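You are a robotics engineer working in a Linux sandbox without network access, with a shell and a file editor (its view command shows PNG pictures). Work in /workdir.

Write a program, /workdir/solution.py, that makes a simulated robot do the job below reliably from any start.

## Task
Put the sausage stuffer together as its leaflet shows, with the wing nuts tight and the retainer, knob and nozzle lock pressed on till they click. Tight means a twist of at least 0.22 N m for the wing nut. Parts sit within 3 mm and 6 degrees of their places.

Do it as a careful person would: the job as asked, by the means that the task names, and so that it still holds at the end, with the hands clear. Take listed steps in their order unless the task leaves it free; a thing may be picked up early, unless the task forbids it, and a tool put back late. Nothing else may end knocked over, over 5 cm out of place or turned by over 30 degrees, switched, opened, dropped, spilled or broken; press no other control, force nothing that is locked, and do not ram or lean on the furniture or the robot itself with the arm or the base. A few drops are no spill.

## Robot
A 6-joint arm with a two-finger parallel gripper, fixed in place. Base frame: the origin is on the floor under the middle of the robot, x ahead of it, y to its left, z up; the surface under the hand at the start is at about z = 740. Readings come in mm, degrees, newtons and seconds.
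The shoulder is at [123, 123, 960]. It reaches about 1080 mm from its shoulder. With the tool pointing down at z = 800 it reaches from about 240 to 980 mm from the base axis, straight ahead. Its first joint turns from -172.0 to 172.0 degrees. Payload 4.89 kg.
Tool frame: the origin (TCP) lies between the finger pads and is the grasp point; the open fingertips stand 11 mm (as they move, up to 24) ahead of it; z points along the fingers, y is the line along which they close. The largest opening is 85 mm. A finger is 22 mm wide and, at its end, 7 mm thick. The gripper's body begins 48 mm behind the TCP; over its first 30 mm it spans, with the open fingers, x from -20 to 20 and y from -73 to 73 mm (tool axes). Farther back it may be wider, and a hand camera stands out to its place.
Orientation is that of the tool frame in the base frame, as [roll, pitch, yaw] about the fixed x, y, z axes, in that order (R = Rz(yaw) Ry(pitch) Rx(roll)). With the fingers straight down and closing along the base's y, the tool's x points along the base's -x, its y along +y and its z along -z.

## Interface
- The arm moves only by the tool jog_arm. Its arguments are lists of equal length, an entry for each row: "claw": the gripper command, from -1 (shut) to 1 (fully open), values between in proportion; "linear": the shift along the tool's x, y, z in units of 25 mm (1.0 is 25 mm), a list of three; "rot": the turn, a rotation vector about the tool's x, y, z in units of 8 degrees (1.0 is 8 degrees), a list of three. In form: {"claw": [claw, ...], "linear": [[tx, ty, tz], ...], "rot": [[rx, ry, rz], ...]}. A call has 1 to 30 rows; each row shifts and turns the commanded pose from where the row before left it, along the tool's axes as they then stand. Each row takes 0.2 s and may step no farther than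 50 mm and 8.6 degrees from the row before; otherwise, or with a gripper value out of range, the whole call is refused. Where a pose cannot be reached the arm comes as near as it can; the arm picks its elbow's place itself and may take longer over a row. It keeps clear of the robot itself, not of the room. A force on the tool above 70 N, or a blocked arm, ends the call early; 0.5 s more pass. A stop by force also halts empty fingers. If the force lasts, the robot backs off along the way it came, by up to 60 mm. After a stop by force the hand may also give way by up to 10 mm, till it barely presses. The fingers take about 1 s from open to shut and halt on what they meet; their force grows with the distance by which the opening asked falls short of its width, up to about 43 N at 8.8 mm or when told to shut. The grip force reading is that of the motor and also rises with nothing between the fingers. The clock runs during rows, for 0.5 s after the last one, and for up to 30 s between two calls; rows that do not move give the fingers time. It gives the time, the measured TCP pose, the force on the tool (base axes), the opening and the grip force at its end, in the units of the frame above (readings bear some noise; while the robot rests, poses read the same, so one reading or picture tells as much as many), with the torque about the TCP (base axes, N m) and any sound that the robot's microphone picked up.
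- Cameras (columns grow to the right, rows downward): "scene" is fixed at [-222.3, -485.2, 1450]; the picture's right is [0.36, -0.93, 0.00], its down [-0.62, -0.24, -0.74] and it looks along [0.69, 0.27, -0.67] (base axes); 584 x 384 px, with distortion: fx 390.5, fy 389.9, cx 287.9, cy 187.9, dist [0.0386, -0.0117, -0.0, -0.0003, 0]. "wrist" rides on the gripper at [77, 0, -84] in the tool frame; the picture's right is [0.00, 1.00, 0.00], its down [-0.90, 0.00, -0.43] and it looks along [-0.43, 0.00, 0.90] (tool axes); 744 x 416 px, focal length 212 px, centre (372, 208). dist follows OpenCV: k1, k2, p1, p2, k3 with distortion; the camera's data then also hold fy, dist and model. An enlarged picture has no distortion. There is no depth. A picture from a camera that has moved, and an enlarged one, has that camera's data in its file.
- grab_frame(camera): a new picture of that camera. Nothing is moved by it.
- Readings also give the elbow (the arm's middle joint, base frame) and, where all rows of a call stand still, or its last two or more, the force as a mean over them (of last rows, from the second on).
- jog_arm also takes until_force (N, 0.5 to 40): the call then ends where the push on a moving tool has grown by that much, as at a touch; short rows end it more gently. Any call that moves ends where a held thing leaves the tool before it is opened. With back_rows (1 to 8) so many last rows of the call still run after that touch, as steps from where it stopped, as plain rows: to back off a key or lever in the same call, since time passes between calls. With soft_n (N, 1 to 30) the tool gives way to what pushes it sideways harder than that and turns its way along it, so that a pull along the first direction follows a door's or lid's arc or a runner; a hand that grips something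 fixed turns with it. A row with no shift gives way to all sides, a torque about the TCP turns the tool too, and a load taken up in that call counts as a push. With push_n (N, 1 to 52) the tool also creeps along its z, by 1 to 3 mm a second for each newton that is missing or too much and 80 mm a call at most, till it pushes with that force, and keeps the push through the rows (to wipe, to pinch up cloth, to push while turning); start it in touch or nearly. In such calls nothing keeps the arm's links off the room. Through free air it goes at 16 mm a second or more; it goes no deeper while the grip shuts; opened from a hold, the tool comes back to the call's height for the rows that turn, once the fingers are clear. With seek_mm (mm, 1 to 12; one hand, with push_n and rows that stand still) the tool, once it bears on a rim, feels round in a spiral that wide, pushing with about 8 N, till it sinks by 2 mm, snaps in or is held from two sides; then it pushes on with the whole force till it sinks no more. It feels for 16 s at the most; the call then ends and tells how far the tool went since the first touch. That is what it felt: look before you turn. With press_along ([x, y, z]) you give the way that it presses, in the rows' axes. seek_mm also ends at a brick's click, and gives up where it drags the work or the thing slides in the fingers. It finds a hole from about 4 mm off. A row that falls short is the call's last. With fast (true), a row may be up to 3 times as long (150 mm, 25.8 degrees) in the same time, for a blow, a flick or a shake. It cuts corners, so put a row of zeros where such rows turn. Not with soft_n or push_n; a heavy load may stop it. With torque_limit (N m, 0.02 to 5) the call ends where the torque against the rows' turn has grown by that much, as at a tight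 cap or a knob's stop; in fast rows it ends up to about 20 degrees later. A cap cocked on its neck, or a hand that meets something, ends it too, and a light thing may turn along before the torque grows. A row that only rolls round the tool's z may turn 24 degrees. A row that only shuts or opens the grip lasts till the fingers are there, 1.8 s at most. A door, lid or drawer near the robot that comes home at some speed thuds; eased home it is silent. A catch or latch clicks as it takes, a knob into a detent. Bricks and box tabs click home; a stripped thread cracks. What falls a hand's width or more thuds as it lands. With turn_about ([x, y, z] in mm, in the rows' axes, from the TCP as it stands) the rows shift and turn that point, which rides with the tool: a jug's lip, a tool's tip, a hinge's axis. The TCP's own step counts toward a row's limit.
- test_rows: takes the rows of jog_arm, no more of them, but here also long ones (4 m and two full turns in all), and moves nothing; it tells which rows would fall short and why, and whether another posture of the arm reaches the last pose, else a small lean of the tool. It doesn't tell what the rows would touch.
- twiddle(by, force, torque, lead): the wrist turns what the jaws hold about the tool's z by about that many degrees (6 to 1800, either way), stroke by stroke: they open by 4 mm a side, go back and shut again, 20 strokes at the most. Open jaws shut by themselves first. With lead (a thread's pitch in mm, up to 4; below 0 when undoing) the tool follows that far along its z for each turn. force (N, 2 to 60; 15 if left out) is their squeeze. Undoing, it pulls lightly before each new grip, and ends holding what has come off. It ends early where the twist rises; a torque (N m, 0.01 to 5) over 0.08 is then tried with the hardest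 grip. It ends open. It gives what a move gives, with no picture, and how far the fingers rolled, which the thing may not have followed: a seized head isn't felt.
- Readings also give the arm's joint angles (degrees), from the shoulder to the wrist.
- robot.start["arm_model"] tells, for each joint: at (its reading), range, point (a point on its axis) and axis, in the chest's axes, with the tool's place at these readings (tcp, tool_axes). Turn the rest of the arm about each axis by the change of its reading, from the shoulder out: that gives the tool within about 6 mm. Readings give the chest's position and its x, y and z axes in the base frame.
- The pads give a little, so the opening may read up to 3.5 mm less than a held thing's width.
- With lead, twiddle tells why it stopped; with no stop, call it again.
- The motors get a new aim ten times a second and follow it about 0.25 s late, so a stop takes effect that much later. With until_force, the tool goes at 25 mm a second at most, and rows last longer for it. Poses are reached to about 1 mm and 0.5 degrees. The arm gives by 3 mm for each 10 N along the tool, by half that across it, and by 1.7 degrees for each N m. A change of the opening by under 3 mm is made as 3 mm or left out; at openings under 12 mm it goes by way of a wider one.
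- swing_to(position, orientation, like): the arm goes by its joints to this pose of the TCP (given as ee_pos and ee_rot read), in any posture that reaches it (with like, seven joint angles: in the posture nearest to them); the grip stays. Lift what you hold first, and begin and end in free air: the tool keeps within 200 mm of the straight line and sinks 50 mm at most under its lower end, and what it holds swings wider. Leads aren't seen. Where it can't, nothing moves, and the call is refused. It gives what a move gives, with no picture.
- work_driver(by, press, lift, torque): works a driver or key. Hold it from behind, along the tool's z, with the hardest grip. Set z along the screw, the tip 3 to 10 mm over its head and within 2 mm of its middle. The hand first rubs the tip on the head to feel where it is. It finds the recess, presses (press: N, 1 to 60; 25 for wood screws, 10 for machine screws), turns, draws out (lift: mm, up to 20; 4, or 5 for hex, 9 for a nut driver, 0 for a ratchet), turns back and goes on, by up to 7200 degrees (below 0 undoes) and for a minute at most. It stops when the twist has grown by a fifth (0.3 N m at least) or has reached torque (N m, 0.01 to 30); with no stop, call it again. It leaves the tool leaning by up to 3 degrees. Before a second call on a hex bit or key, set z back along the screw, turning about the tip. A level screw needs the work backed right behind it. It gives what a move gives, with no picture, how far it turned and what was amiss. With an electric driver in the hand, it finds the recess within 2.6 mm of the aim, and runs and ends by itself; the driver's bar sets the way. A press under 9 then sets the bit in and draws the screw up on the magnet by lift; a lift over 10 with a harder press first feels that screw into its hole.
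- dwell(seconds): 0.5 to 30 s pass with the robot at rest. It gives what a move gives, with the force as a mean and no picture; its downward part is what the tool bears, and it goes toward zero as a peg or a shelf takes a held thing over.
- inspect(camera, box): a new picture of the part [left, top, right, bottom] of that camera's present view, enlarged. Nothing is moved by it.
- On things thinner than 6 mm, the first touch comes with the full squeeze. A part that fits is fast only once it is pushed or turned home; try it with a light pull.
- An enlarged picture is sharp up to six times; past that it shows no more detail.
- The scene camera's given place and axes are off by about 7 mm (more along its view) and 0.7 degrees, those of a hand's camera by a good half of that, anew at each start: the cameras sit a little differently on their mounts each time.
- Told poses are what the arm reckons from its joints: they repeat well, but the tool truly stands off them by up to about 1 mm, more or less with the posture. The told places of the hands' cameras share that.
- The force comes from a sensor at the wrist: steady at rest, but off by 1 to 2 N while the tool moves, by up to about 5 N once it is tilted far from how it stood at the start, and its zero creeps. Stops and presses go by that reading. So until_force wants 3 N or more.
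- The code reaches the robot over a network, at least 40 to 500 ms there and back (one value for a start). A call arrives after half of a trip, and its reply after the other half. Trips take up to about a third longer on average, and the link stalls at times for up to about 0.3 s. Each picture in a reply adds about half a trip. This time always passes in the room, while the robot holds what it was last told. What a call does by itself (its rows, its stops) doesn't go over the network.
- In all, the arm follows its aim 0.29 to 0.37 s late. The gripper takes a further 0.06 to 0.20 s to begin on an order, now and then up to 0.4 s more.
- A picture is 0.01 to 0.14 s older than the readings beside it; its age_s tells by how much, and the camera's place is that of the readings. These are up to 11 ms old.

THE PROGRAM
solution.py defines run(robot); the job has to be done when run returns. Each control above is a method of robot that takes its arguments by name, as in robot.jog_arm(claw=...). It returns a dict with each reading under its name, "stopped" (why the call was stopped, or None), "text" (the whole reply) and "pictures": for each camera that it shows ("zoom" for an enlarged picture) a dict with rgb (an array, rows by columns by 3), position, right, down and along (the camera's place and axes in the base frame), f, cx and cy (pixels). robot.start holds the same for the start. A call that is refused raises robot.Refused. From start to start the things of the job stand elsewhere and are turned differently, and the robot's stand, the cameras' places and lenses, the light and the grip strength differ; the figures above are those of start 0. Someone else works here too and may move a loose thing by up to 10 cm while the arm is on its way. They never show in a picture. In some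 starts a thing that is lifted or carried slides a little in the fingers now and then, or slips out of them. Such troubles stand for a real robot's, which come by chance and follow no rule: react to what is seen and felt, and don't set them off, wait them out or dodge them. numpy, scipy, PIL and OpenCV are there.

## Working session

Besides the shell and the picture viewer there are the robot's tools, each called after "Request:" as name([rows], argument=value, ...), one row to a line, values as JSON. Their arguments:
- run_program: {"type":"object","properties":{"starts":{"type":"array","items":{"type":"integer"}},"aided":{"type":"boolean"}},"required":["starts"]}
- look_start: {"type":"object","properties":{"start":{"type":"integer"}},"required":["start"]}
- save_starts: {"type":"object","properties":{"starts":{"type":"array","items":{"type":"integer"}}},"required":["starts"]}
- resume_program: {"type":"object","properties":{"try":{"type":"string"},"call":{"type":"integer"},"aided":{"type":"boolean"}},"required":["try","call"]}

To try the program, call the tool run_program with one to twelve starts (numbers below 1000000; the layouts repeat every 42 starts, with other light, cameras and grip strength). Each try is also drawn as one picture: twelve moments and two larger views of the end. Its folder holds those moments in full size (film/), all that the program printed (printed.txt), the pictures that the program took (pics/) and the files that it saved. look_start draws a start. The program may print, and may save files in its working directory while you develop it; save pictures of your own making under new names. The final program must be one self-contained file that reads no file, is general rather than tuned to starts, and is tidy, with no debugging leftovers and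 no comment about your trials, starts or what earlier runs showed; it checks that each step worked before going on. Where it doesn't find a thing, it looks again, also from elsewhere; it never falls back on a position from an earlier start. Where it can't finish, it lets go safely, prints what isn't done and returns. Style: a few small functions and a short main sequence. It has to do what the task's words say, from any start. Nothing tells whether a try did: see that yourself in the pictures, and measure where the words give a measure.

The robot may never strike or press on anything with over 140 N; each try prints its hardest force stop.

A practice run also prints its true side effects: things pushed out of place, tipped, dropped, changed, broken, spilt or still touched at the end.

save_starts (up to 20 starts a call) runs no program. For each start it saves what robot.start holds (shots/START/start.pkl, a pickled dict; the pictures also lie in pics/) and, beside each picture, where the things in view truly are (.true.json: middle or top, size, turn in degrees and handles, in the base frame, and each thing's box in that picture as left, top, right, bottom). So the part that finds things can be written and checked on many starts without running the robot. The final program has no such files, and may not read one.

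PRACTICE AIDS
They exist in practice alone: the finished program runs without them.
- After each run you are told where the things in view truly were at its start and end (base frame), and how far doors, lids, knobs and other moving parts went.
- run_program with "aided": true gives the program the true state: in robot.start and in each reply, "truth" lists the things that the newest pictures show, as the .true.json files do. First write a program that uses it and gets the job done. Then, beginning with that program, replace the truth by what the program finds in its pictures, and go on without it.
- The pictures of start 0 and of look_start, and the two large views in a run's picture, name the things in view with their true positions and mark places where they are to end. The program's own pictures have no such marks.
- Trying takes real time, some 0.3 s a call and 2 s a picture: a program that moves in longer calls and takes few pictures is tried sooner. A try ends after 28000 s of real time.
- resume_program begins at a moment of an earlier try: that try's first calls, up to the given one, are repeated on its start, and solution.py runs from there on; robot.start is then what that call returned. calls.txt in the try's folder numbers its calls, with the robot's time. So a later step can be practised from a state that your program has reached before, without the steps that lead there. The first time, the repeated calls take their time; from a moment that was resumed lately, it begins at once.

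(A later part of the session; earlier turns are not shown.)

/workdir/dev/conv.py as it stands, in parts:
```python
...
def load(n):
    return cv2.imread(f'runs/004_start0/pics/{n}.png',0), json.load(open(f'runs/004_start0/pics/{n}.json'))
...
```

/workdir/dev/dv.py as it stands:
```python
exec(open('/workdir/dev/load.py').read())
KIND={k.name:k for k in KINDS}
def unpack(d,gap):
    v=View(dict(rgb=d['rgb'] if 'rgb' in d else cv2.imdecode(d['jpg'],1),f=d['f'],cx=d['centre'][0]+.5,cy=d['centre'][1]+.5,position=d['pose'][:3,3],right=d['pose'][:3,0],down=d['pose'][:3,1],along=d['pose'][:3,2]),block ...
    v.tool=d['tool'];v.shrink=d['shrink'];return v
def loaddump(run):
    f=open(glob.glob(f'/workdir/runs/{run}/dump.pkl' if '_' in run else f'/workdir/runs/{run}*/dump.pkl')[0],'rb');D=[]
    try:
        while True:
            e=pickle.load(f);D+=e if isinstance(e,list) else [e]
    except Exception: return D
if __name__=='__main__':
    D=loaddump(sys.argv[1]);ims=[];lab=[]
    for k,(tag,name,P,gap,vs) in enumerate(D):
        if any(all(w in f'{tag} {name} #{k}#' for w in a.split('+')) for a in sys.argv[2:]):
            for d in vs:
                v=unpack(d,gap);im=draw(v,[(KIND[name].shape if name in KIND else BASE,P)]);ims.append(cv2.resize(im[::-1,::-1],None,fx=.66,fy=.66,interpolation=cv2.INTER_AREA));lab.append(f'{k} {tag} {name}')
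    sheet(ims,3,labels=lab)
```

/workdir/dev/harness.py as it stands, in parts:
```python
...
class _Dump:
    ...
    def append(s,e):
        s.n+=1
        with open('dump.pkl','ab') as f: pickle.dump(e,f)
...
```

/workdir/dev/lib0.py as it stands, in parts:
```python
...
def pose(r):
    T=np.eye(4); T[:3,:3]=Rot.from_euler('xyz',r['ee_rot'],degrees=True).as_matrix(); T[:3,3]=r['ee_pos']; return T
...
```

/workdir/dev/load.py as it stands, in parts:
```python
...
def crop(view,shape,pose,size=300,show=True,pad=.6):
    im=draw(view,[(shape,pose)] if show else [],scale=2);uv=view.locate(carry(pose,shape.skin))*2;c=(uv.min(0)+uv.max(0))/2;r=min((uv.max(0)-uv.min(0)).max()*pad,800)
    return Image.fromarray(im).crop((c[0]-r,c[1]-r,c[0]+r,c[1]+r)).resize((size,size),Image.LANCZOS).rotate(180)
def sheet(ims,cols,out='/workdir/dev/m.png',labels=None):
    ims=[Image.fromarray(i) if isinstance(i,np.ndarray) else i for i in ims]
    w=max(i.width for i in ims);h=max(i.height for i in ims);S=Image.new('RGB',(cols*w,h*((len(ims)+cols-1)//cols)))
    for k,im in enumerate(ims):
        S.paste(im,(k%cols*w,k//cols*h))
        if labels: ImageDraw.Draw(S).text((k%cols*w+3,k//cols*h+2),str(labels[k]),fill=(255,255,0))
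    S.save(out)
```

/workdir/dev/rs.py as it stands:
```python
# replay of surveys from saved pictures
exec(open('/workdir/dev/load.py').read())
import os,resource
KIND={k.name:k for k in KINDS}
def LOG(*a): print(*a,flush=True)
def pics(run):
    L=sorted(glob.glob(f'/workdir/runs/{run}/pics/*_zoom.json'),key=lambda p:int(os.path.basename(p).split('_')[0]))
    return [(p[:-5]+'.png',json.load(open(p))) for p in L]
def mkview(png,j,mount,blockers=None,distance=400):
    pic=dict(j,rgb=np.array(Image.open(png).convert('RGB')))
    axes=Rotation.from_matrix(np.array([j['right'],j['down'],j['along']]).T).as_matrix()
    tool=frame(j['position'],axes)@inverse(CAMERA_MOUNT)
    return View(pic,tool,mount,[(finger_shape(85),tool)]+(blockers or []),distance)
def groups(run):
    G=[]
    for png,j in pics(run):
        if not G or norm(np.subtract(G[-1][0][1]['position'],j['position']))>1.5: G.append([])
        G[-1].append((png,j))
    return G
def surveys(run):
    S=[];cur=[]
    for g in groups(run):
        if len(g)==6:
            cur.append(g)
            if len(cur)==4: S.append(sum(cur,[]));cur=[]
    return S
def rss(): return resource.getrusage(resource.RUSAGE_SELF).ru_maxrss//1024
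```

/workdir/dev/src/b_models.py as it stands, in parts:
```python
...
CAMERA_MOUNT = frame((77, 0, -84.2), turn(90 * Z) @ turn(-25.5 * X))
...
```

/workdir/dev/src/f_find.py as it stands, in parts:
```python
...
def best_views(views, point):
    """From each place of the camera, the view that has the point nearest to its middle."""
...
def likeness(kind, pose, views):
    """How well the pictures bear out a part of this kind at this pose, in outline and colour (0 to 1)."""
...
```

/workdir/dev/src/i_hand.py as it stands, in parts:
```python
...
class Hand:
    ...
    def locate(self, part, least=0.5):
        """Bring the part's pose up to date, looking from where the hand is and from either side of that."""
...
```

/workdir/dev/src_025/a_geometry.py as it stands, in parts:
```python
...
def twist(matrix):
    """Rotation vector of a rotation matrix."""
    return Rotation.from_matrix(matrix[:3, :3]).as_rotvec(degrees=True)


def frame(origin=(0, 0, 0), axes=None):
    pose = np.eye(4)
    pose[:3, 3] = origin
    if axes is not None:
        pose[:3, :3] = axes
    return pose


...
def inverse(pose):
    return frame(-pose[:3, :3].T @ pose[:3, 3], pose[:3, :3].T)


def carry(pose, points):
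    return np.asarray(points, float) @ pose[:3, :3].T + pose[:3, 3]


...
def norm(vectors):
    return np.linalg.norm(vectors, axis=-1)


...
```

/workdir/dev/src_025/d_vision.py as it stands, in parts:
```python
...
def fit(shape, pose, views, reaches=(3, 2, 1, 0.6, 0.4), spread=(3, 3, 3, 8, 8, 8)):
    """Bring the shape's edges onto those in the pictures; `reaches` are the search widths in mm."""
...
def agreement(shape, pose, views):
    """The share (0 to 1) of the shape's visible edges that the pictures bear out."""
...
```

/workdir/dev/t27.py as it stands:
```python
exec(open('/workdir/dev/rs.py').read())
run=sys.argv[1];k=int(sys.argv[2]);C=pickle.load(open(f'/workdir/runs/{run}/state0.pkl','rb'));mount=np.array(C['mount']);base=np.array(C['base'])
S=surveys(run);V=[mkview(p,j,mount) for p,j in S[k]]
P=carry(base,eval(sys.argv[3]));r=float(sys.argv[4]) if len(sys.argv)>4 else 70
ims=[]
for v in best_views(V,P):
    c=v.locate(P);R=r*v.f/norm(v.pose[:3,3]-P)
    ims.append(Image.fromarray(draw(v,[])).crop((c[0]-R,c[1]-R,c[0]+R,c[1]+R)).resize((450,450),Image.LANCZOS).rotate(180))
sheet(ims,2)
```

View /workdir/dev/m2.png

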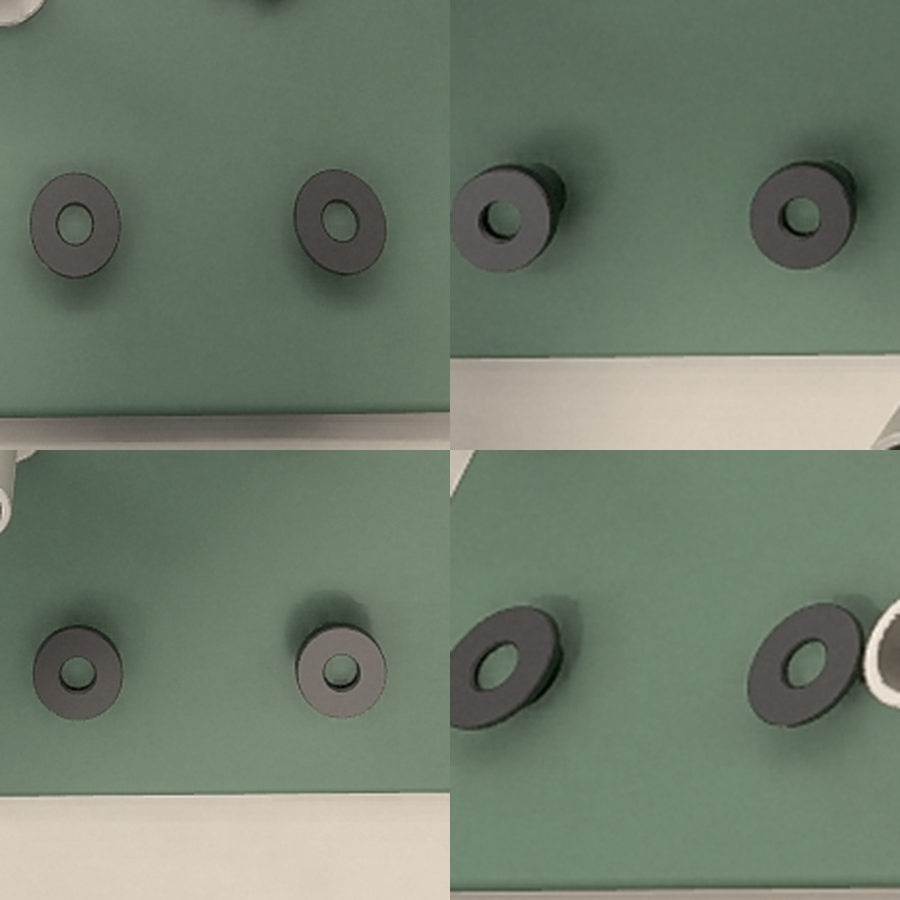

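```bash
cd /workdir/dev; grep -A14 '== 2 plunger' ../runs/026_start8/printed.txt | cut -c1-220; grep -A10 '== 5 barrel' ../runs/026_start11/printed.txt | cut -c1-220;  python3 - <<'EOF'
exec(open('/workdir/dev/rs.py').read())
C=pickle.load(open(f'/workdir/runs/026_start8/state0.pkl','rb'));base=np.array(C['base'])
for k,s in enumerate(surveys('026_start8')[:16]): print(k,os.path.basename(s[0][0]),carry(inverse(base),np.mean([j['position'] for p,j in s],0)).round())
print(carry(inverse(base),(660,-519,755)))
EOF
```

```text
== 2 plunger 504.9 cpu 212
  #17 confirm plunger 0.77 moved [-0.1 -0.1 -0.2] tilt 0.2 at [-409.7    1.8   -5.9] TRUE-est [0.4 0.  0.1] tilt 0/0
  #18 confirm barrel 0.91 moved [-0.1 -0.2 -1.2] tilt 0.1 at [-321.9   66.3   -5.7] TRUE-est [-0.1  0.9 -0.1] tilt 0/0
  #19 locate plunger 0.80 moved [-0.2  0.5  0.9] tilt 0.0 at [-410.1    1.    -4.8] TRUE-est [ 0.5 -0.6 -1. ] tilt 0/0
  plan True 0.6 w 12 tilt 0 origin in tool [  0.    -0.   165.16]
  #20 confirm plunger 0.82 moved [ 0.3 -0.3  0.4] tilt 0.2 at [-410.1    1.6   -5.3] TRUE-est [ 0.3 -0.4 -0.5] tilt 0/0
  at pick -5.5 [-0.27 -0.13 -0.06] [0.7, 0.3, 0.7] 12.2 34.4
  #21 watch [0.87 0.82] [-0.6  0.7  0.2 -0.1  0.  -0. ] gap 12.2 34.5 TRUE-est [ 0.7  0.3 -0.1] tilt 0/0
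     slid 0.5 [-0.6  0.   0.2] 0.0
  #22 watch [0.87 0.82] [ 0.1 -0.1 -0.1  0.1 -0.   0. ] gap 12.2 33.5 TRUE-est [ 0.6 -0.5  0.1] tilt 0/0
     slid 0.1 [ 0.1  0.  -0.1] -0.0
Trying again: the plunger slipped out of the fingers.
  found 2 washer 0.55 [  -4. -104.   10.] 75
Trying again: the plunger is nowhere to be seen.
  #23 locate outlet cup 0.70 moved [-0.  -0.1 -0.2] tilt 0.0 at [ 0.1 -0.6 -0.6] TRUE-est [ 0.1  0.  -0.2] tilt 0/0
== 5 barrel 985.2 cpu 217
  #38 confirm barrel 0.77 moved [ 1.3 -0.5 -1.8] tilt 1.3 at [-307.8   68.4   -7.3] TRUE-est [-1.2 -0.2  2.3] tilt 0/1
  #39 locate barrel 0.58 moved [ 0.2 -0.2 -0.4] tilt 0.0 at [-306.4   66.3   -6. ] TRUE-est [-0.  -0.5  0.9] tilt 0/0
Trying again: the barrel is not where it should be.
  found 0 barrel 0.79 [-306.   66.   55.] 0
  found 2 washer 0.51 [ -22. -107.   -6.] 77
  #40 confirm barrel 0.81 moved [-0.1 -0.   0.5] tilt 0.1 at [-306.1   66.1   -5.2] TRUE-est [ 0.3 -0.6  0.1] tilt 0/0
  #41 locate barrel 0.75 moved [-0.2 -0.   0. ] tilt 0.0 at [-306.2   66.    -5.6] TRUE-est [ 0.4 -0.6  0.5] tilt 0/0
  plan True 2.6 w 52 tilt 24 origin in tool [ 38.35   0.   101.66]
  #42 confirm barrel 0.73 moved [ 0.4 -0.4 -0.2] tilt 0.3 at [-306.1   66.2   -5.8] TRUE-est [ 0.  -0.2  0.7] tilt 0/0
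  at pick -5.5 [ 0.12 -0.08 -0.18] [-0.6, 0.8, 1.2] 51.5 34.1
0 036_zoom.png [-301. -138.  350.]
1 074_zoom.png [  -1. -140.  350.]
2 113_zoom.png [ 313. -119.  350.]
3 153_zoom.png [-225. -160.  351.]
4 191_zoom.png [-357. -121.  350.]
5 229_zoom.png [ 227. -151.  350.]
6 266_zoom.png [ 373. -103.  350.]
7 490_zoom.png [  -1. -141.  350.]
8 526_zoom.png [-301. -139.  350.]
9 562_zoom.png [ 313. -120.  350.]
10 598_zoom.png [-225. -160.  350.]
11 634_zoom.png [ 228. -153.  349.]
12 670_zoom.png [-356. -122.  351.]
13 706_zoom.png [ 374. -104.  349.]
14 741_zoom.png [ 313. -121.  349.]
15 777_zoom.png [  -1. -140.  350.]
[ 0.03 93.96 -0.82]
```

```bash
cd /workdir/dev; python3 t27.py 026_start8 7 "(0,0,20)" 170; python3 - <<'EOF'
exec(open('/workdir/dev/rs.py').read())
P=pics('026_start8');ims=[Image.open(p).rotate(180) for p,j in P if 490<=int(os.path.basename(p).split('_')[0])<=525]
sheet([i.resize((372,208)) for i in ims],4,'/workdir/dev/m2.png')
EOF
grep -n -B12 -A12 'left the tool' ../runs/026_start8/calls.txt | head -50; sed -n 425,445p ../runs/026_start8/calls.txt
```

```text
425 522.5 s inspect
426 522.9 s test_rows
427 525.6 s jog_arm
428 525.8 s inspect
429 527.1 s test_rows
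430 529.3 s jog_arm
431 529.5 s inspect
432 531.6 s jog_arm
433 532.6 s jog_arm
434 534.5 s jog_arm
435 535.9 s jog_arm
436 537.5 s jog_arm
437 538.6 s jog_arm
438 538.9 s inspect
439 540.5 s jog_arm
440 540.8 s test_rows
441 543.0 s jog_arm
442 543.3 s inspect
443 544.0 s test_rows
444 548.0 s jog_arm
445 549.9 s jog_arm
```

View /workdir/dev/m2.png

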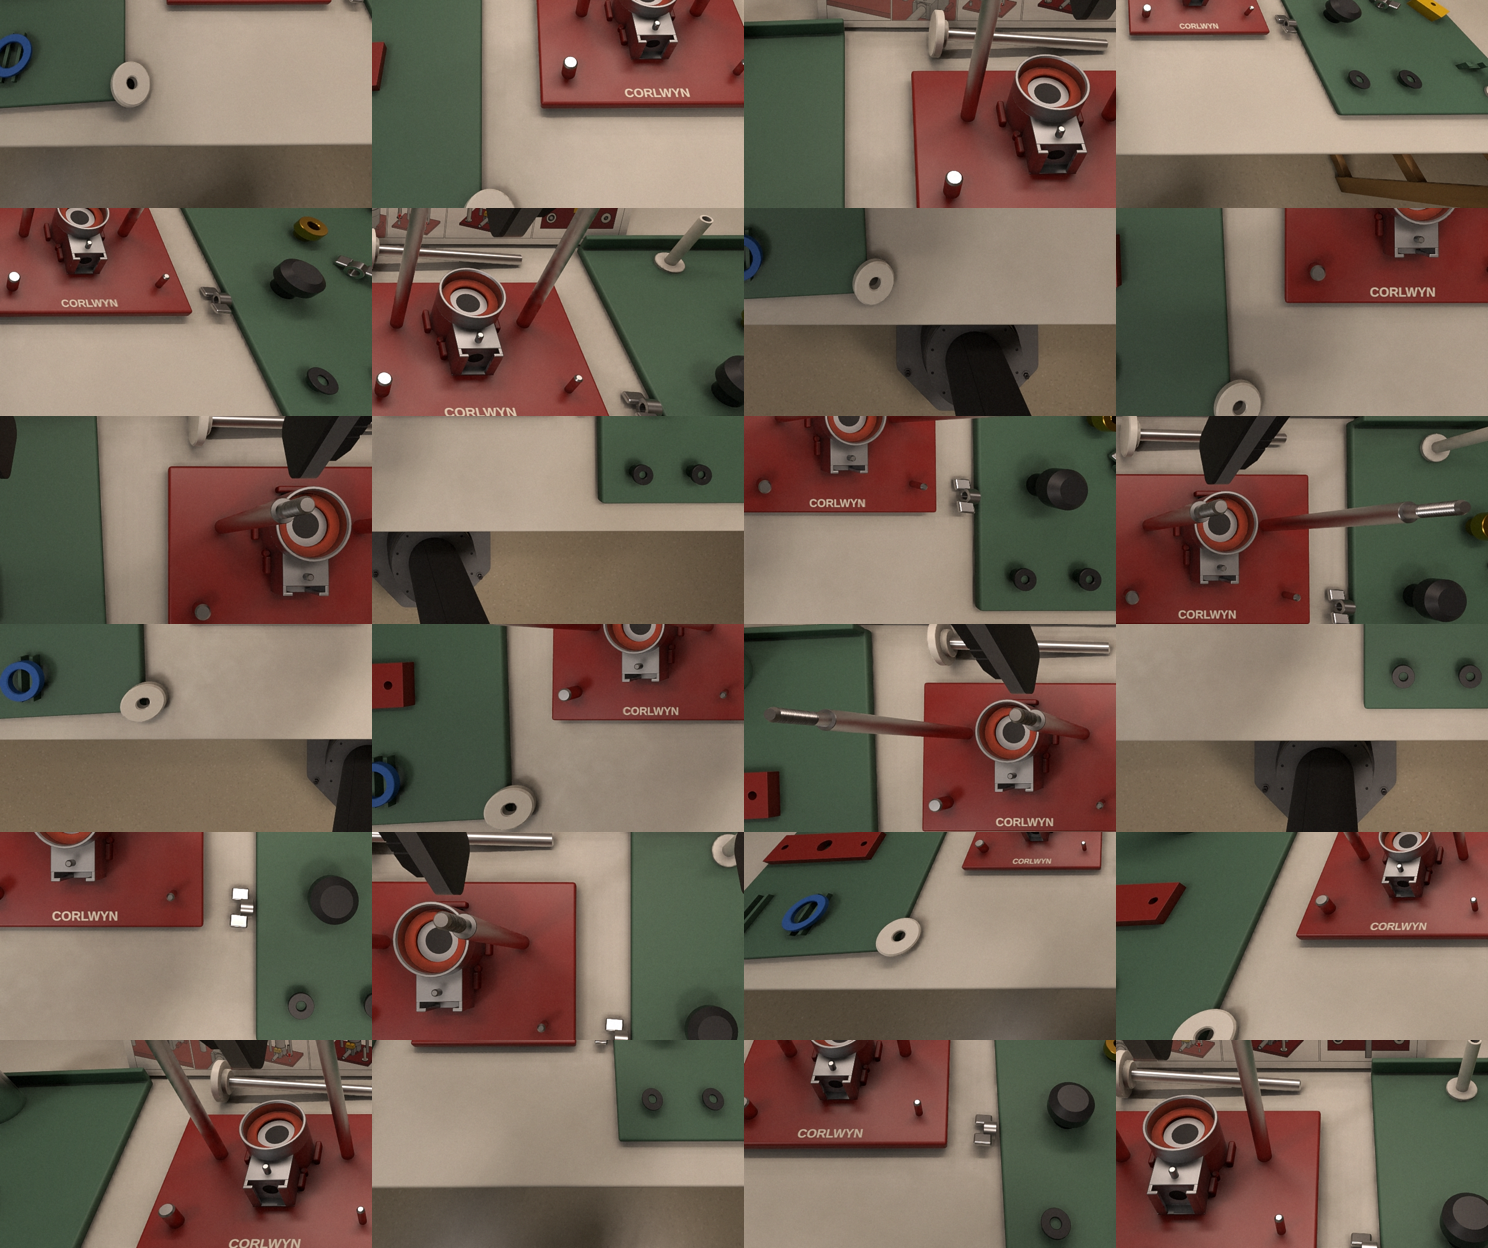

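```bash
cd /workdir/dev; cat > t28.py <<'EOF'
exec(open('/workdir/dev/rs.py').read())
run=sys.argv[1];k=int(sys.argv[2]);C=pickle.load(open(f'/workdir/runs/{run}/state0.pkl','rb'));mount=np.array(C['mount']);base=np.array(C['base'])
S=surveys(run);V=[mkview(p,j,mount) for p,j in S[k]]
print(twist(inverse(CAMERA_MOUNT)@mount),(inverse(CAMERA_MOUNT)@mount)[:3,3])
for v in V[::6]: print(carry(inverse(base),v.pose[:3,3]).round())
ims=[];lab=[]
for n,P in C['parts']:
    P=np.array(P);K=KIND[n];c=carry(P,K.shape.centre)
    if n in sys.argv[3].split(','):
        near=best_views(V,c)
        for v in near:
            ims.append(crop(v,K.shape,P,250,pad=.8));lab.append(f'{n} {agreement(K.shape,P,[v]):.2f} {likeness(K,P,[v]):.2f}')
        while len(ims)%4: ims.append(Image.new('RGB',(250,250)));lab.append('')
sheet(ims,4,labels=lab)
EOF
python3 t28.py 026_start17 2 "nozzle lock,guide bush,wing nut,wide nozzle"; head -1 ../runs/026_start17/printed.txt
```

```text
[-0.06 -0.24  0.45] [-3.18 -1.63 -5.99]
[ 200. -220.  354.]
[199.  23. 356.]
[459.  24. 356.]
[ 459. -219.  353.]
base [ 662.44 -239.68  755.66] [0.87 0.81 0.86 0.89 0.88 0.88 0.83]
```

View /workdir/dev/m.png

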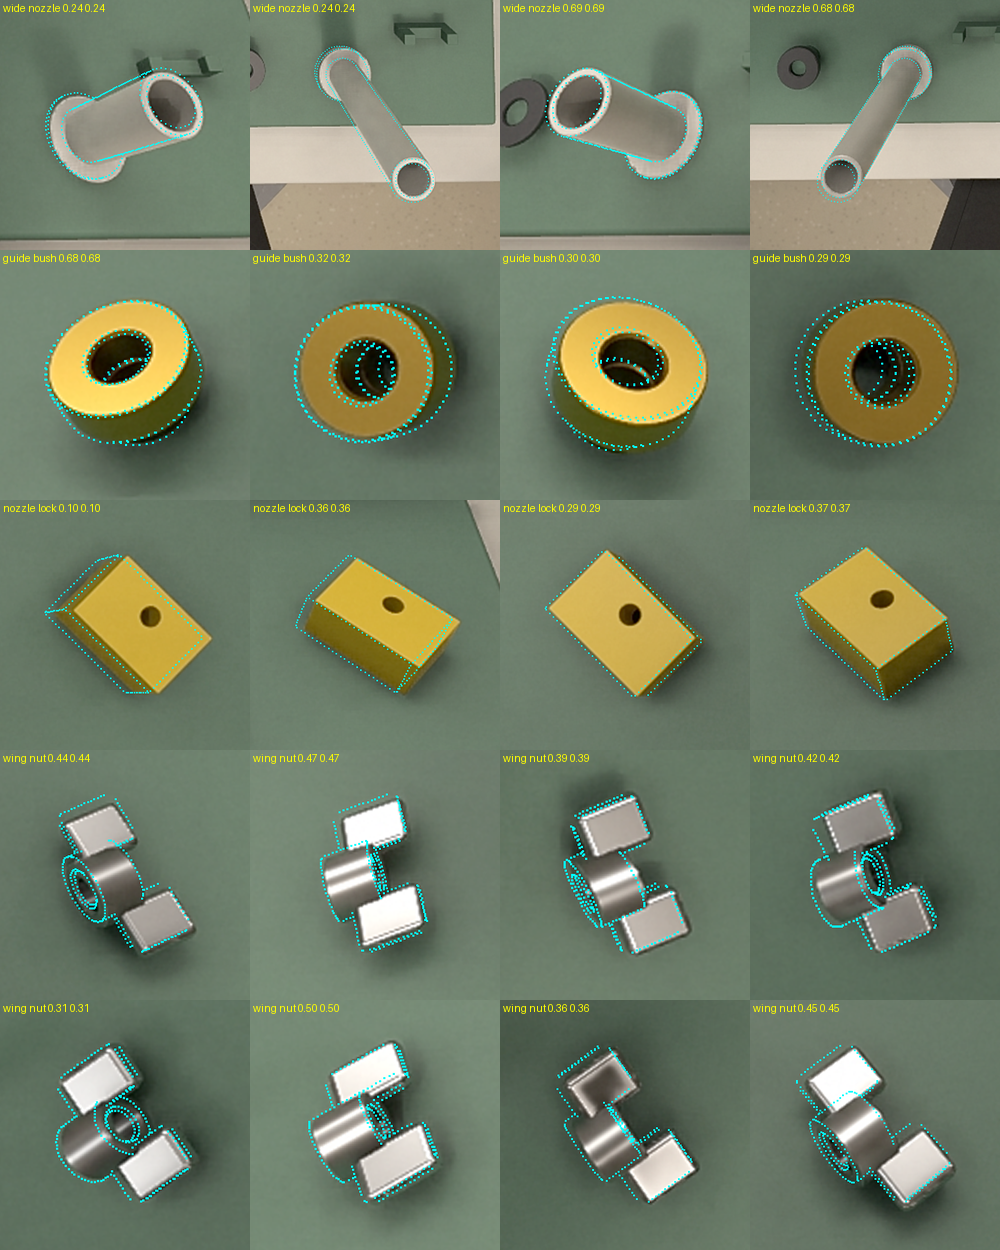

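```bash
cd /workdir/dev; cat > t29.py <<'EOF'
exec(open('/workdir/dev/rs.py').read())
for s in (0,1,8,11,17):
    S=pickle.load(open(f'/workdir/shots/{s}/start.pkl','rb'));p=S['pictures']['wrist']
    T=frame(S['ee_pos'],Rotation.from_euler('xyz',S['ee_rot'],degrees=True).as_matrix());Cm=frame(p['position'],np.array([p['right'],p['down'],p['along']]).T)
    D=inverse(CAMERA_MOUNT)@inverse(T)@Cm;print(s,D[:3,3],twist(D),p['f'])
for run,k in (('026_start17',2),('026_start17',0),('026_start11',2),('026_start1',2)):
    C=pickle.load(open(f'/workdir/runs/{run}/state0.pkl','rb'));mount=np.array(C['mount']);base=np.array(C['base'])
    V=[mkview(p,j,mount) for p,j in surveys(run)[k]]
    print(run,k,[np.round(v.pose[:3,3]).tolist() for v in V[::6]])
    for n,P in C['parts']:
        P=np.array(P);K=KIND[n];c=carry(P,K.shape.centre);near=best_views(V,c)
        if len(near)<4: continue
        near.sort(key=lambda v:V.index(v));out=[]
        P=fit(K.shape,P,near);c=carry(P,K.shape.centre)
        for v in near:
            Q=fit(K.shape,P,[v],(3,2,1,.6),(3,3,3,.01,.01,.01));d=(v.locate(carry(Q,K.shape.centre))-v.locate(c))/v.f*norm(v.pose[:3,3]-c)
            out.append(f'{d.round(1)} {agreement(K.shape,P,[v]):.2f}>{agreement(K.shape,Q,[v]):.2f}')
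        print(f'  {n:14}',' | '.join(out))
EOF
OMP_NUM_THREADS=1 python3 t29.py
```

```text
0 [ 0.4  -0.1  -0.49] [ 0.06 -0.05 -0.04] 211.7
1 [ 0.5  -0.72 -0.34] [0.   0.06 0.03] 211.7
8 [0.6  0.41 0.53] [-0.06 -0.08 -0.08] 211.7
11 [-0.6   0.74  0.42] [ 0.12 -0.03 -0.01] 211.7
17 [-0.86 -0.64 -0.16] [ 0.01  0.02 -0.06] 211.7
026_start17 2 [[367.0, -224.0, 1110.0], [538.0, -396.0, 1112.0], [354.0, -580.0, 1112.0], [182.0, -407.0, 1110.0]]
  washer         [ 0.2 -0.6] 0.77>0.91 | [-0.4  0.1] 0.83>0.87 | [-0.6  1.6] 0.52>0.79 | [0.2 0.5] 0.80>0.81
  thin nozzle    [-0. -1.] 0.62>0.84 | [-0.2 -0.1] 0.77>0.78 | [-0.1  1. ] 0.52>0.80 | [0.6 0.5] 0.74>0.83
  palm knob      [ 0.  -1.4] 0.61>0.70 | [-0.1 -0.1] 0.65>0.67 | [-0.3  0.8] 0.67>0.80 | [0.7 0.2] 0.60>0.68
  steel nozzle   [-1.6 -1.3] 0.49>0.81 | [-0.6  0.5] 0.47>0.58 | [0.  0.1] 0.83>0.84 | [ 0.6 -0.1] 0.62>0.80
  wide nozzle    [ 0.  -2.2] 0.26>0.88 | [-0.5  0. ] 0.78>0.85 | [-0.4  1.6] 0.66>0.84 | [ 0.3 -0.2] 0.83>0.86
  guide bush     [-0.4 -1.3] 0.27>0.85 | [-0.4  0.1] 0.66>0.78 | [-0.1  0.8] 0.61>0.80 | [ 0.3 -0. ] 0.81>0.85
  nozzle lock    [-1.9 -1.2] 0.50>0.82 | [-2.2 -0.5] 0.07>0.82 | [-0.1 -0. ] 0.70>0.70 | [ 0.1 -0. ] 0.87>0.87
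  wing nut       [-0.2 -0.1] 0.49>0.52 | [-0.5 -0. ] 0.51>0.61 | [-0.7  0.6] 0.44>0.66 | [0.8 0.7] 0.43>0.51
  wing nut       [-0.6 -0.9] 0.47>0.59 | [-1.3 -1.3] 0.43>0.50 | [-0.2  1.2] 0.27>0.62 | [ 1.  -0.2] 0.58>0.52
026_start17 0 [[643.0, 51.0, 1109.0], [785.0, -117.0, 1111.0], [809.0, 53.0, 1111.0], [827.0, 234.0, 1109.0]]
  cross head     [ 0.2 -0. ] 0.95>0.95 | [ 0.1 -0. ] 0.76>0.76 | [-0.2  0.2] 0.78>0.94 | [-1.  -0.2] 0.50>0.89
  piston seal    [ 0.4 -0.1] 0.69>0.75 | [0.1 0.3] 0.84>0.85 | [-0.2  0.3] 0.77>0.79 | [-0.7 -0.9] 0.56>0.77
  plunger        [-0.1 -0.5] 0.80>0.83 | [0.2 0.1] 0.78>0.79 | [-0.1  0.4] 0.84>0.86 | [-1.2 -0.5] 0.31>0.78
  outlet cup     [ 0.1 -0.1] 0.84>0.80 | [0.2 0.6] 0.67>0.76 | [0.  0.7] 0.64>0.77 | [-0.7 -0.4] 0.64>0.78
  gasket         [0.4 0.1] 0.68>0.68 | [0.1 0.3] 0.78>0.78 | [-0.   0.3] 0.67>0.69 | [-0.3 -0.7] 0.58>0.79
  retainer disc  [ 0.6 -0.7] 0.56>0.89 | [0.  0.2] 0.77>0.76 | [-0.4  0.1] 0.71>0.73 | [-1.8 -2.2] 0.45>0.78
  barrel         [ 0.2 -0.3] 0.69>0.79 | [0.2 0.3] 0.66>0.66 | [0.5 0.4] 0.61>0.76 | [-0.4 -0.1] 0.79>0.88
026_start11 2 [[340.0, -262.0, 1103.0], [509.0, -430.0, 1102.0], [325.0, -614.0, 1103.0], [157.0, -446.0, 1103.0]]
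  thin nozzle    [-0.1  0.1] 0.79>0.84 | [ 0.  -0.2] 0.81>0.87 | [0.1 0.2] 0.77>0.78 | [-0.6 -0.7] 0.76>0.83
  washer         [0.1 0.5] 0.79>0.83 | [ 0.1 -0.2] 0.76>0.83 | [0.4 0.2] 0.79>0.78 | [-0.6 -0.8] 0.73>0.78
  palm knob      [-0.2  0.4] 0.61>0.63 | [0.1 0. ] 0.73>0.73 | [ 0.7 -0. ] 0.61>0.71 | [-0.4 -0.3] 0.60>0.69
  wing nut       [-0.1  0.1] 0.71>0.71 | [0.7 0. ] 0.71>0.65 | [0.3 0.7] 0.66>0.71 | [-0.7 -0.1] 0.60>0.71
  wide nozzle    [-0.3  0.1] 0.86>0.88 | [-0.  -0.1] 0.84>0.85 | [0.3 0. ] 0.80>0.84 | [-0.6 -0.5] 0.75>0.86
  guide bush     [0.  0.2] 0.81>0.84 | [-0.1 -0. ] 0.69>0.68 | [ 0.3 -0. ] 0.79>0.80 | [-0.4 -0.3] 0.70>0.85
  nozzle lock    [0.1 0.5] 0.75>0.83 | [ 0.2 -0. ] 0.86>0.85 | [0.7 0. ] 0.55>0.71 | [-0.2 -0.1] 0.85>0.85
  steel nozzle   [0.1 0.2] 0.78>0.84 | [ 0.  -0.3] 0.77>0.80 | [ 0.4 -0. ] 0.72>0.78 | [-0.6 -1. ] 0.44>0.66
  wing nut       [-0.2  0.5] 0.50>0.48 | [-0.3  0.1] 0.66>0.61 | [ 0.2 -0.4] 0.47>0.55 | [-0.8  0.2] 0.42>0.49
026_start1 2 [[300.0, -367.0, 1103.0], [470.0, -536.0, 1104.0], [276.0, -692.0, 1104.0], [116.0, -551.0, 1103.0]]
  thin nozzle    [-0.1 -0. ] 0.77>0.79 | [-0.1  0.1] 0.85>0.87 | [0.4 0.1] 0.80>0.82 | [ 0.1 -0.3] 0.81>0.82
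  washer         [-0.2  0.3] 0.84>0.87 | [0.3 0.1] 0.87>0.85 | [0.5 0.1] 0.72>0.79 | [-0.2 -0.5] 0.76>0.79
  palm knob      [-0.1 -0. ] 0.88>0.88 | [-0.1  0.2] 0.89>0.89 | [0.6 0.2] 0.88>0.88 | [ 0.1 -0.2] 0.87>0.87
  nozzle lock    [-0.5 -0. ] 0.86>0.89 | [-0.3  0.2] 0.86>0.88 | [0.2 0. ] 0.83>0.83 | [-0.  -0.1] 0.89>0.88
  guide bush     [-0.3 -0.1] 0.79>0.80 | [-0.1  0.3] 0.87>0.86 | [0.2 0. ] 0.83>0.84 | [ 0.1 -0.4] 0.79>0.83
  wide nozzle    [-0.2  0. ] 0.72>0.78 | [-0.2  0.1] 0.80>0.82 | [0.1 0.2] 0.84>0.86 | [ 0.1 -0.1] 0.85>0.84
  steel nozzle   [-0.3 -0.2] 0.81>0.84 | [-0.   0.3] 0.70>0.69 | [0.2 0.2] 0.79>0.80 | [-0.  -0.2] 0.76>0.81
  wing nut       [-0.2  0.1] 0.58>0.58 | [-0.1  0.2] 0.58>0.61 | [0.4 0.1] 0.56>0.60 | [0.1 0. ] 0.61>0.65
  wing nut       [0.  0.2] 0.45>0.49 | [-0.2  0.2] 0.59>0.67 | [ 0.3 -0.2] 0.62>0.61 | [ 0.  -0.4] 0.56>0.58
```

```bash
cd /workdir/runs; cat 02[3456]_start*/printed.txt | grep -oE '(locate|confirm) [a-z ]+ [01]\.[0-9]+' | python3 -c "
import sys,collections,numpy as np
D=collections.defaultdict(list)
for l in sys.stdin:
    w=l.split();D[(w[0],' '.join(w[1:-1]))].append(float(w[-1]))
for k in sorted(D): print(k,len(D[k]),np.percentile(D[k],[0,10,50,90]).round(2))
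"; cat 02[56]_start*/printed.txt | grep -oE 'watch \[[0-9. ]+\]' | python3 -c "
import sys,numpy as np
v=[max(map(float,l.split('[')[1].strip(']\n').split())) for l in sys.stdin];print(len(v),np.percentile(v,[0,2,10,50,90]))"; cat /workdir/dev/dp.py; cat /workdir/dev/sm.py
```

```text
('confirm', 'barrel') 16 [0.58 0.62 0.76 0.86]
('confirm', 'cross head') 4 [0.92 0.93 0.94 0.95]
('confirm', 'gasket') 4 [0.82 0.82 0.82 0.83]
('confirm', 'guide bush') 3 [0.89 0.89 0.9  0.92]
('confirm', 'outlet cup') 8 [0.6  0.65 0.72 0.8 ]
('confirm', 'palm knob') 1 [0.86 0.86 0.86 0.86]
('confirm', 'piston seal') 3 [0.8  0.81 0.84 0.89]
('confirm', 'plunger') 14 [0.71 0.76 0.8  0.84]
('confirm', 'retainer disc') 3 [0.78 0.8  0.89 0.89]
('confirm', 'thin nozzle') 6 [0.81 0.82 0.82 0.86]
('confirm', 'washer') 5 [0.16 0.17 0.85 0.9 ]
('confirm', 'wide nozzle') 3 [0.85 0.85 0.87 0.89]
('locate', 'barrel') 9 [0.58 0.64 0.75 0.83]
('locate', 'cross head') 9 [0.79 0.86 0.91 0.96]
('locate', 'gasket') 39 [0.08 0.81 0.85 0.91]
('locate', 'guide bush') 8 [0.87 0.88 0.92 0.94]
('locate', 'nozzle lock') 4 [0.93 0.93 0.94 0.96]
('locate', 'outlet cup') 38 [0.65 0.67 0.77 0.81]
('locate', 'palm knob') 4 [0.9  0.9  0.92 0.93]
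('locate', 'piston seal') 40 [0.13 0.76 0.86 0.91]
('locate', 'plunger') 22 [0.79 0.8  0.82 0.86]
('locate', 'retainer disc') 11 [0.79 0.8  0.85 0.9 ]
('locate', 'steel nozzle') 4 [0.73 0.75 0.83 0.87]
('locate', 'thin nozzle') 4 [0.86 0.87 0.9  0.92]
('locate', 'washer') 11 [0.16 0.89 0.94 0.95]
('locate', 'wide nozzle') 4 [0.88 0.88 0.88 0.89]
('locate', 'wing nut') 13 [0.68 0.71 0.81 0.9 ]
594 [0.34   0.6386 0.753  0.85   0.93  ]
# crops with overlay, chosen by tags: dp.py run name tag,tag size
exec(open('/workdir/dev/dv.py').read().split("if __name__")[0])
D=loaddump(sys.argv[1]);ims=[];lab=[];size=int(sys.argv[4]) if len(sys.argv)>4 else 370
for k,(tag,name,P,gap,vs) in enumerate(D):
    if sys.argv[2] in name and (tag in sys.argv[3].split(',') or str(k) in sys.argv[3].split(',')):
        for d in vs[-1:]:
            v=unpack(d,gap);ims.append(crop(v,KIND[name].shape,P,size,True,.8));lab.append(f'{k} {tag} {name}')
sheet(ims,1480//size,labels=lab)
# summary of runs: sm.py 025 [starts...]  (-v: also results)
import sys,glob,re
import numpy as np
args=[a for a in sys.argv[2:] if a[0]!='-']
for d in sorted(glob.glob(f'/workdir/runs/{sys.argv[1]}_start*'),key=lambda d:int(d.split('start')[1])):
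    if args and d.split('start')[1] not in args: continue
    print('#####',d.split('/')[-1]);cur='';pecks=0;line=''
    L=open(d+'/printed.txt').read().splitlines()
    been=[]
    for l in L:
        if '!! MOVED' in l:
            a,b=[np.array(x.split(),float) for x in re.findall(r'\[(.*?)\]',l)[:2]];rep=any(np.linalg.norm(b-o)<4 for o in been) or 'washer' in l and b[2]>900 or 'nut' in l and b[2]>900;been+=[a,b]
            if rep: continue
        if l.startswith('=='):
            w=l.split();line+=f"{'('+str(pecks)+')' if pecks>1 else ''} {w[1]}@{float(w[-3]):.0f}";cur=l;pecks=0;continue
        show=False
        if l.startswith('  lower') and 'True' in l: pecks+=1
        if l.startswith(('Trying','ALL','  !!','Not ','Traceback')) or re.match(r'\S*(Error|Trouble|Refused|Lost)',l): show=True
        m=re.search(r'slid ([\d.]+)',l);t=re.search(r'TRUE-est \[(.*?)\]',l)
        if t and np.linalg.norm(np.array(t.group(1).split(),float))>2.2: show=True
        if m and float(m.group(1))>(2.5 if prev.startswith('  at pick') else 1): show=True
        r=re.match(r'  result \[.*\] (\S+) (\S+)',l)
        if r and (float(r.group(1))>1.6 or float(r.group(2))>2): show=True
        if show:
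            if cur: print(cur[:30]);cur=''
            print(re.sub(r' +',' ',l)[:170])
        prev=l
    print(line)
```

```bash
cd /workdir/runs; for d in 025_start*; do echo "## $d"; grep -nE 'slipped|left the tool|MOVED|Trouble|Lost' $d/printed.txt | cut -c1-170 | head -12; grep -E '^==' $d/printed.txt | tail -1; done
```

```text
## 025_start1
111:  !! MOVED outlet cup [ 583. -375.  779.] [ 584. -382.  779.] tilt 0 t 604.5 hand [ 586. -381.  835.]
112:  !! MOVED gasket [ 593. -385.  789.] [ 595. -392.  789.] tilt 0 t 604.5 hand [ 586. -381.  835.]
113:  !! MOVED plunger [ 593. -385.  881.] [ 594. -390.  881.] tilt 0 t 604.5 hand [ 586. -381.  835.]
116:  !! MOVED plunger [ 594. -390.  881.] [ 595. -385.  882.] tilt 4 t 614.0 hand [ 585. -379.  839.]
119:  !! MOVED outlet cup [ 585. -385.  779.] [ 588. -395.  779.] tilt 0 t 622.1 hand [ 585. -383.  845.]
120:  !! MOVED gasket [ 596. -395.  790.] [ 600. -404.  789.] tilt 0 t 622.1 hand [ 585. -383.  845.]
121:  !! MOVED plunger [ 595. -385.  882.] [ 584. -362.  881.] tilt 28 t 622.1 hand [ 585. -383.  845.]
124:  !! MOVED plunger [ 584. -362.  881.] [ 596. -339.  869.] tilt 46 t 628.8 hand [ 584. -382.  848.]
127:  !! MOVED plunger [ 596. -339.  869.] [ 594. -349.  864.] tilt 48 t 634.1 hand [ 584. -384.  852.]
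134:  !! MOVED plunger [ 594. -349.  864.] [ 601. -394.  883.] tilt 11 t 667.9 hand [ 569. -171. 1041.]
140:    raise Trouble(f"the {step.kind.name} is nowhere to be seen")
141:<run_path>.Trouble: the piston seal is nowhere to be seen
== 3 piston seal 423.8 cpu 19
## 025_start2
7:Trying again: the outlet cup slipped out of the fingers.
100:  !! MOVED outlet cup [ 477. -336.  779.] [ 478. -342.  779.] tilt 0 t 595.6 hand [ 477. -343.  836.]
101:  !! MOVED gasket [ 487. -346.  789.] [ 489. -351.  789.] tilt 0 t 595.6 hand [ 477. -343.  836.]
102:  !! MOVED plunger [ 487. -346.  881.] [ 488. -351.  881.] tilt 0 t 595.6 hand [ 477. -343.  836.]
105:  !! MOVED outlet cup [ 478. -342.  779.] [ 479. -346.  779.] tilt 0 t 603.5 hand [ 477. -344.  841.]
106:  !! MOVED gasket [ 489. -351.  789.] [ 490. -355.  789.] tilt 0 t 603.5 hand [ 477. -344.  841.]
109:  !! MOVED outlet cup [ 479. -346.  779.] [ 481. -352.  779.] tilt 0 t 611.3 hand [ 476. -345.  846.]
110:  !! MOVED gasket [ 490. -355.  789.] [ 492. -361.  790.] tilt 0 t 611.3 hand [ 476. -345.  846.]
111:  !! MOVED plunger [ 489. -352.  881.] [ 483. -344.  883.] tilt 11 t 611.3 hand [ 476. -345.  846.]
114:  !! MOVED outlet cup [ 481. -352.  779.] [ 483. -356.  779.] tilt 0 t 617.7 hand [ 476. -346.  852.]
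115:  !! MOVED gasket [ 492. -361.  790.] [ 494. -365.  790.] tilt 0 t 617.7 hand [ 476. -346.  852.]
116:  !! MOVED plunger [ 483. -344.  883.] [ 480. -339.  884.] tilt 18 t 617.7 hand [ 476. -346.  852.]
== 3 piston seal 479.9 cpu 27
## 025_start3
107:  !! MOVED outlet cup [ 691. -265.  779.] [ 700. -268.  779.] tilt 0 t 579.4 hand [ 696. -276.  835.]
108:  !! MOVED gasket [ 700. -276.  789.] [ 709. -279.  790.] tilt 0 t 579.4 hand [ 696. -276.  835.]
109:  !! MOVED plunger [ 700. -275.  881.] [ 706. -279.  881.] tilt 0 t 579.4 hand [ 696. -276.  835.]
112:  !! MOVED outlet cup [ 700. -268.  779.] [ 703. -271.  786.] tilt 7 t 582.9 hand [ 698. -274.  842.]
113:  !! MOVED gasket [ 709. -279.  790.] [ 712. -282.  795.] tilt 7 t 582.9 hand [ 698. -274.  842.]
114:  !! MOVED plunger [ 706. -279.  881.] [ 694. -286.  890.] tilt 11 t 582.9 hand [ 698. -274.  842.]
117:  !! MOVED outlet cup [ 703. -271.  786.] [ 718. -275.  779.] tilt 0 t 590.1 hand [ 701. -275.  847.]
118:  !! MOVED gasket [ 712. -282.  795.] [ 725. -288.  789.] tilt 0 t 590.1 hand [ 701. -275.  847.]
119:  !! MOVED plunger [ 694. -286.  890.] [ 669. -273.  875.] tilt 38 t 590.1 hand [ 701. -275.  847.]
122:  !! MOVED plunger [ 669. -273.  875.] [ 665. -286.  856.] tilt 55 t 597.9 hand [ 701. -274.  849.]
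130:  !! MOVED plunger [ 665. -286.  856.] [ 672. -284.  858.] tilt 53 t 633.5 hand [ 702. -274.  855.]
138:  !! MOVED plunger [ 672. -284.  858.] [ 670. -286.  855.] tilt 56 t 676.5 hand [ 699. -274.  853.]
== 3 piston seal 488.0 cpu 23
## 025_start4
118:  !! MOVED outlet cup [ 584. -300.  779.] [ 584. -307.  779.] tilt 0 t 657.5 hand [ 589. -309.  832.]
119:  !! MOVED gasket [ 594. -310.  789.] [ 594. -316.  789.] tilt 0 t 657.5 hand [ 589. -309.  832.]
120:  !! MOVED plunger [ 593. -310.  881.] [ 594. -316.  881.] tilt 0 t 657.5 hand [ 589. -309.  832.]
123:  !! MOVED outlet cup [ 584. -307.  779.] [ 585. -312.  779.] tilt 0 t 667.3 hand [ 587. -307.  837.]
124:  !! MOVED gasket [ 594. -316.  789.] [ 596. -321.  790.] tilt 0 t 667.3 hand [ 587. -307.  837.]
127:  !! MOVED outlet cup [ 585. -312.  779.] [ 586. -318.  779.] tilt 0 t 677.9 hand [ 587. -307.  842.]
128:  !! MOVED gasket [ 596. -321.  790.] [ 598. -326.  790.] tilt 0 t 677.9 hand [ 587. -307.  842.]
129:  !! MOVED plunger [ 596. -315.  882.] [ 583. -276.  877.] tilt 34 t 677.9 hand [ 587. -307.  842.]
132:  !! MOVED plunger [ 583. -276.  877.] [ 603. -266.  874.] tilt 42 t 687.5 hand [ 586. -307.  848.]
135:  !! MOVED outlet cup [ 587. -320.  780.] [ 585. -325.  780.] tilt 1 t 694.2 hand [ 581. -309.  852.]
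136:  !! MOVED gasket [ 598. -329.  790.] [ 597. -333.  790.] tilt 1 t 694.2 hand [ 581. -309.  852.]
137:  !! MOVED plunger [ 603. -266.  874.] [ 596. -276.  863.] tilt 48 t 694.2 hand [ 581. -309.  852.]
== 3 piston seal 548.6 cpu 22
## 025_start5
32:Trying again: the plunger slipped out of the fingers.
229:  !! MOVED washer [ 691. -425.  926.] [ 778. -338.  926.] tilt 0 t 1500.7 hand [ 630. -621.  835.]
230:  !! MOVED washer [ 778. -338.  926.] [ 691. -425.  926.] tilt 0 t 1500.7 hand [ 630. -621.  835.]
231:  !! MOVED washer [ 691. -425.  926.] [ 778. -338.  926.] tilt 0 t 1504.3 hand [ 680. -511.  946.]
232:  !! MOVED washer [ 778. -338.  926.] [ 691. -425.  926.] tilt 0 t 1504.3 hand [ 680. -511.  946.]
233:  !! MOVED washer [ 691. -425.  926.] [ 778. -338.  926.] tilt 0 t 1507.6 hand [ 655. -567.  818.]
234:  !! MOVED washer [ 778. -338.  926.] [ 691. -425.  926.] tilt 0 t 1507.6 hand [ 655. -567.  818.]
237:  !! MOVED washer [ 691. -425.  926.] [ 778. -338.  926.] tilt 0 t 1521.4 hand [ 650. -567.  806.]
238:  !! MOVED washer [ 778. -338.  926.] [ 691. -425.  926.] tilt 0 t 1521.4 hand [ 650. -567.  806.]
240:  !! MOVED washer [ 691. -425.  926.] [ 778. -338.  926.] tilt 0 t 1535.3 hand [ 651. -567.  774.]
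241:  !! MOVED washer [ 778. -338.  926.] [ 691. -425.  926.] tilt 0 t 1535.3 hand [ 651. -567.  774.]
243:  !! MOVED washer [ 691. -425.  926.] [ 778. -338.  926.] tilt 0 t 1539.7 hand [ 651. -566.  791.]
== 16 thin nozzle 2661.0 cpu 166
## 025_start6
7:Trying again: the outlet cup slipped out of the fingers.
169:  !! MOVED outlet cup [ 513. -371.  779.] [ 521. -373.  779.] tilt 0 t 953.8 hand [ 520. -378.  830.]
170:  !! MOVED gasket [ 523. -381.  789.] [ 530. -383.  789.] tilt 0 t 953.8 hand [ 520. -378.  830.]
171:  !! MOVED plunger [ 523. -382.  881.] [ 530. -384.  881.] tilt 0 t 953.8 hand [ 520. -378.  830.]
174:  !! MOVED outlet cup [ 521. -373.  779.] [ 527. -374.  779.] tilt 0 t 957.6 hand [ 519. -374.  837.]
175:  !! MOVED gasket [ 530. -383.  789.] [ 535. -385.  790.] tilt 0 t 957.6 hand [ 519. -374.  837.]
176:  !! MOVED plunger [ 530. -384.  881.] [ 520. -382.  883.] tilt 8 t 957.6 hand [ 519. -374.  837.]
179:  !! MOVED outlet cup [ 527. -374.  779.] [ 534. -376.  779.] tilt 0 t 965.1 hand [ 521. -374.  843.]
180:  !! MOVED gasket [ 535. -385.  790.] [ 542. -387.  790.] tilt 0 t 965.1 hand [ 521. -374.  843.]
181:  !! MOVED plunger [ 520. -382.  883.] [ 489. -370.  877.] tilt 36 t 965.1 hand [ 521. -374.  843.]
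188:  !! MOVED plunger [ 489. -370.  877.] [ 535. -386.  883.] tilt 7 t 1009.9 hand [640. -90. 826.]
198:  !! MOVED plunger [ 535. -386.  883.] [ 504. -374.  877.] tilt 30 t 1071.2 hand [ 515. -374.  852.]
== 3 piston seal 608.2 cpu 33
## 025_start7
53:  !! MOVED outlet cup [ 729. -301.  779.] [ 737. -303.  779.] tilt 0 t 314.6 hand [ 737. -306.  838.]
54:  !! MOVED gasket [ 739. -311.  789.] [ 746. -313.  789.] tilt 0 t 314.6 hand [ 737. -306.  838.]
55:  !! MOVED plunger [ 741. -312.  881.] [ 747. -314.  881.] tilt 0 t 314.6 hand [ 737. -306.  838.]
60:  !! MOVED outlet cup [ 738. -303.  779.] [ 750. -306.  779.] tilt 0 t 330.3 hand [ 737. -307.  848.]
61:  !! MOVED gasket [ 747. -314.  789.] [ 758. -317.  790.] tilt 0 t 330.3 hand [ 737. -307.  848.]
62:  !! MOVED plunger [ 745. -313.  881.] [ 727. -315.  883.] tilt 19 t 330.3 hand [ 737. -307.  848.]
65:  !! MOVED plunger [ 727. -315.  883.] [ 697. -324.  866.] tilt 50 t 336.6 hand [ 736. -307.  852.]
68:  !! MOVED plunger [ 697. -324.  866.] [ 701. -322.  861.] tilt 53 t 345.4 hand [ 737. -309.  853.]
76:  !! MOVED gasket [ 762. -322.  792.] [ 762. -319.  789.] tilt 0 t 385.3 hand [ 738. -308.  862.]
77:  !! MOVED plunger [ 701. -322.  861.] [ 714. -319.  864.] tilt 47 t 385.3 hand [ 738. -308.  862.]
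85:  !! MOVED plunger [ 714. -319.  864.] [ 703. -325.  851.] tilt 60 t 429.4 hand [ 736. -309.  848.]
92:  !! MOVED plunger [ 703. -325.  851.] [ 749. -317.  883.] tilt 11 t 465.2 hand [ 786.  -87. 1041.]
== 3 piston seal 198.5 cpu 14
## 025_start8
80:    raise Trouble(f"the {step.kind.name} is nowhere to be seen")
81:<run_path>.Trouble: the gasket is nowhere to be seen
== 1 gasket 93.6 cpu 7
## 025_start9
165:    raise Trouble(f"the {step.kind.name} is nowhere to be seen")
166:<run_path>.Trouble: the gasket is nowhere to be seen
== 1 gasket 78.7 cpu 6
```

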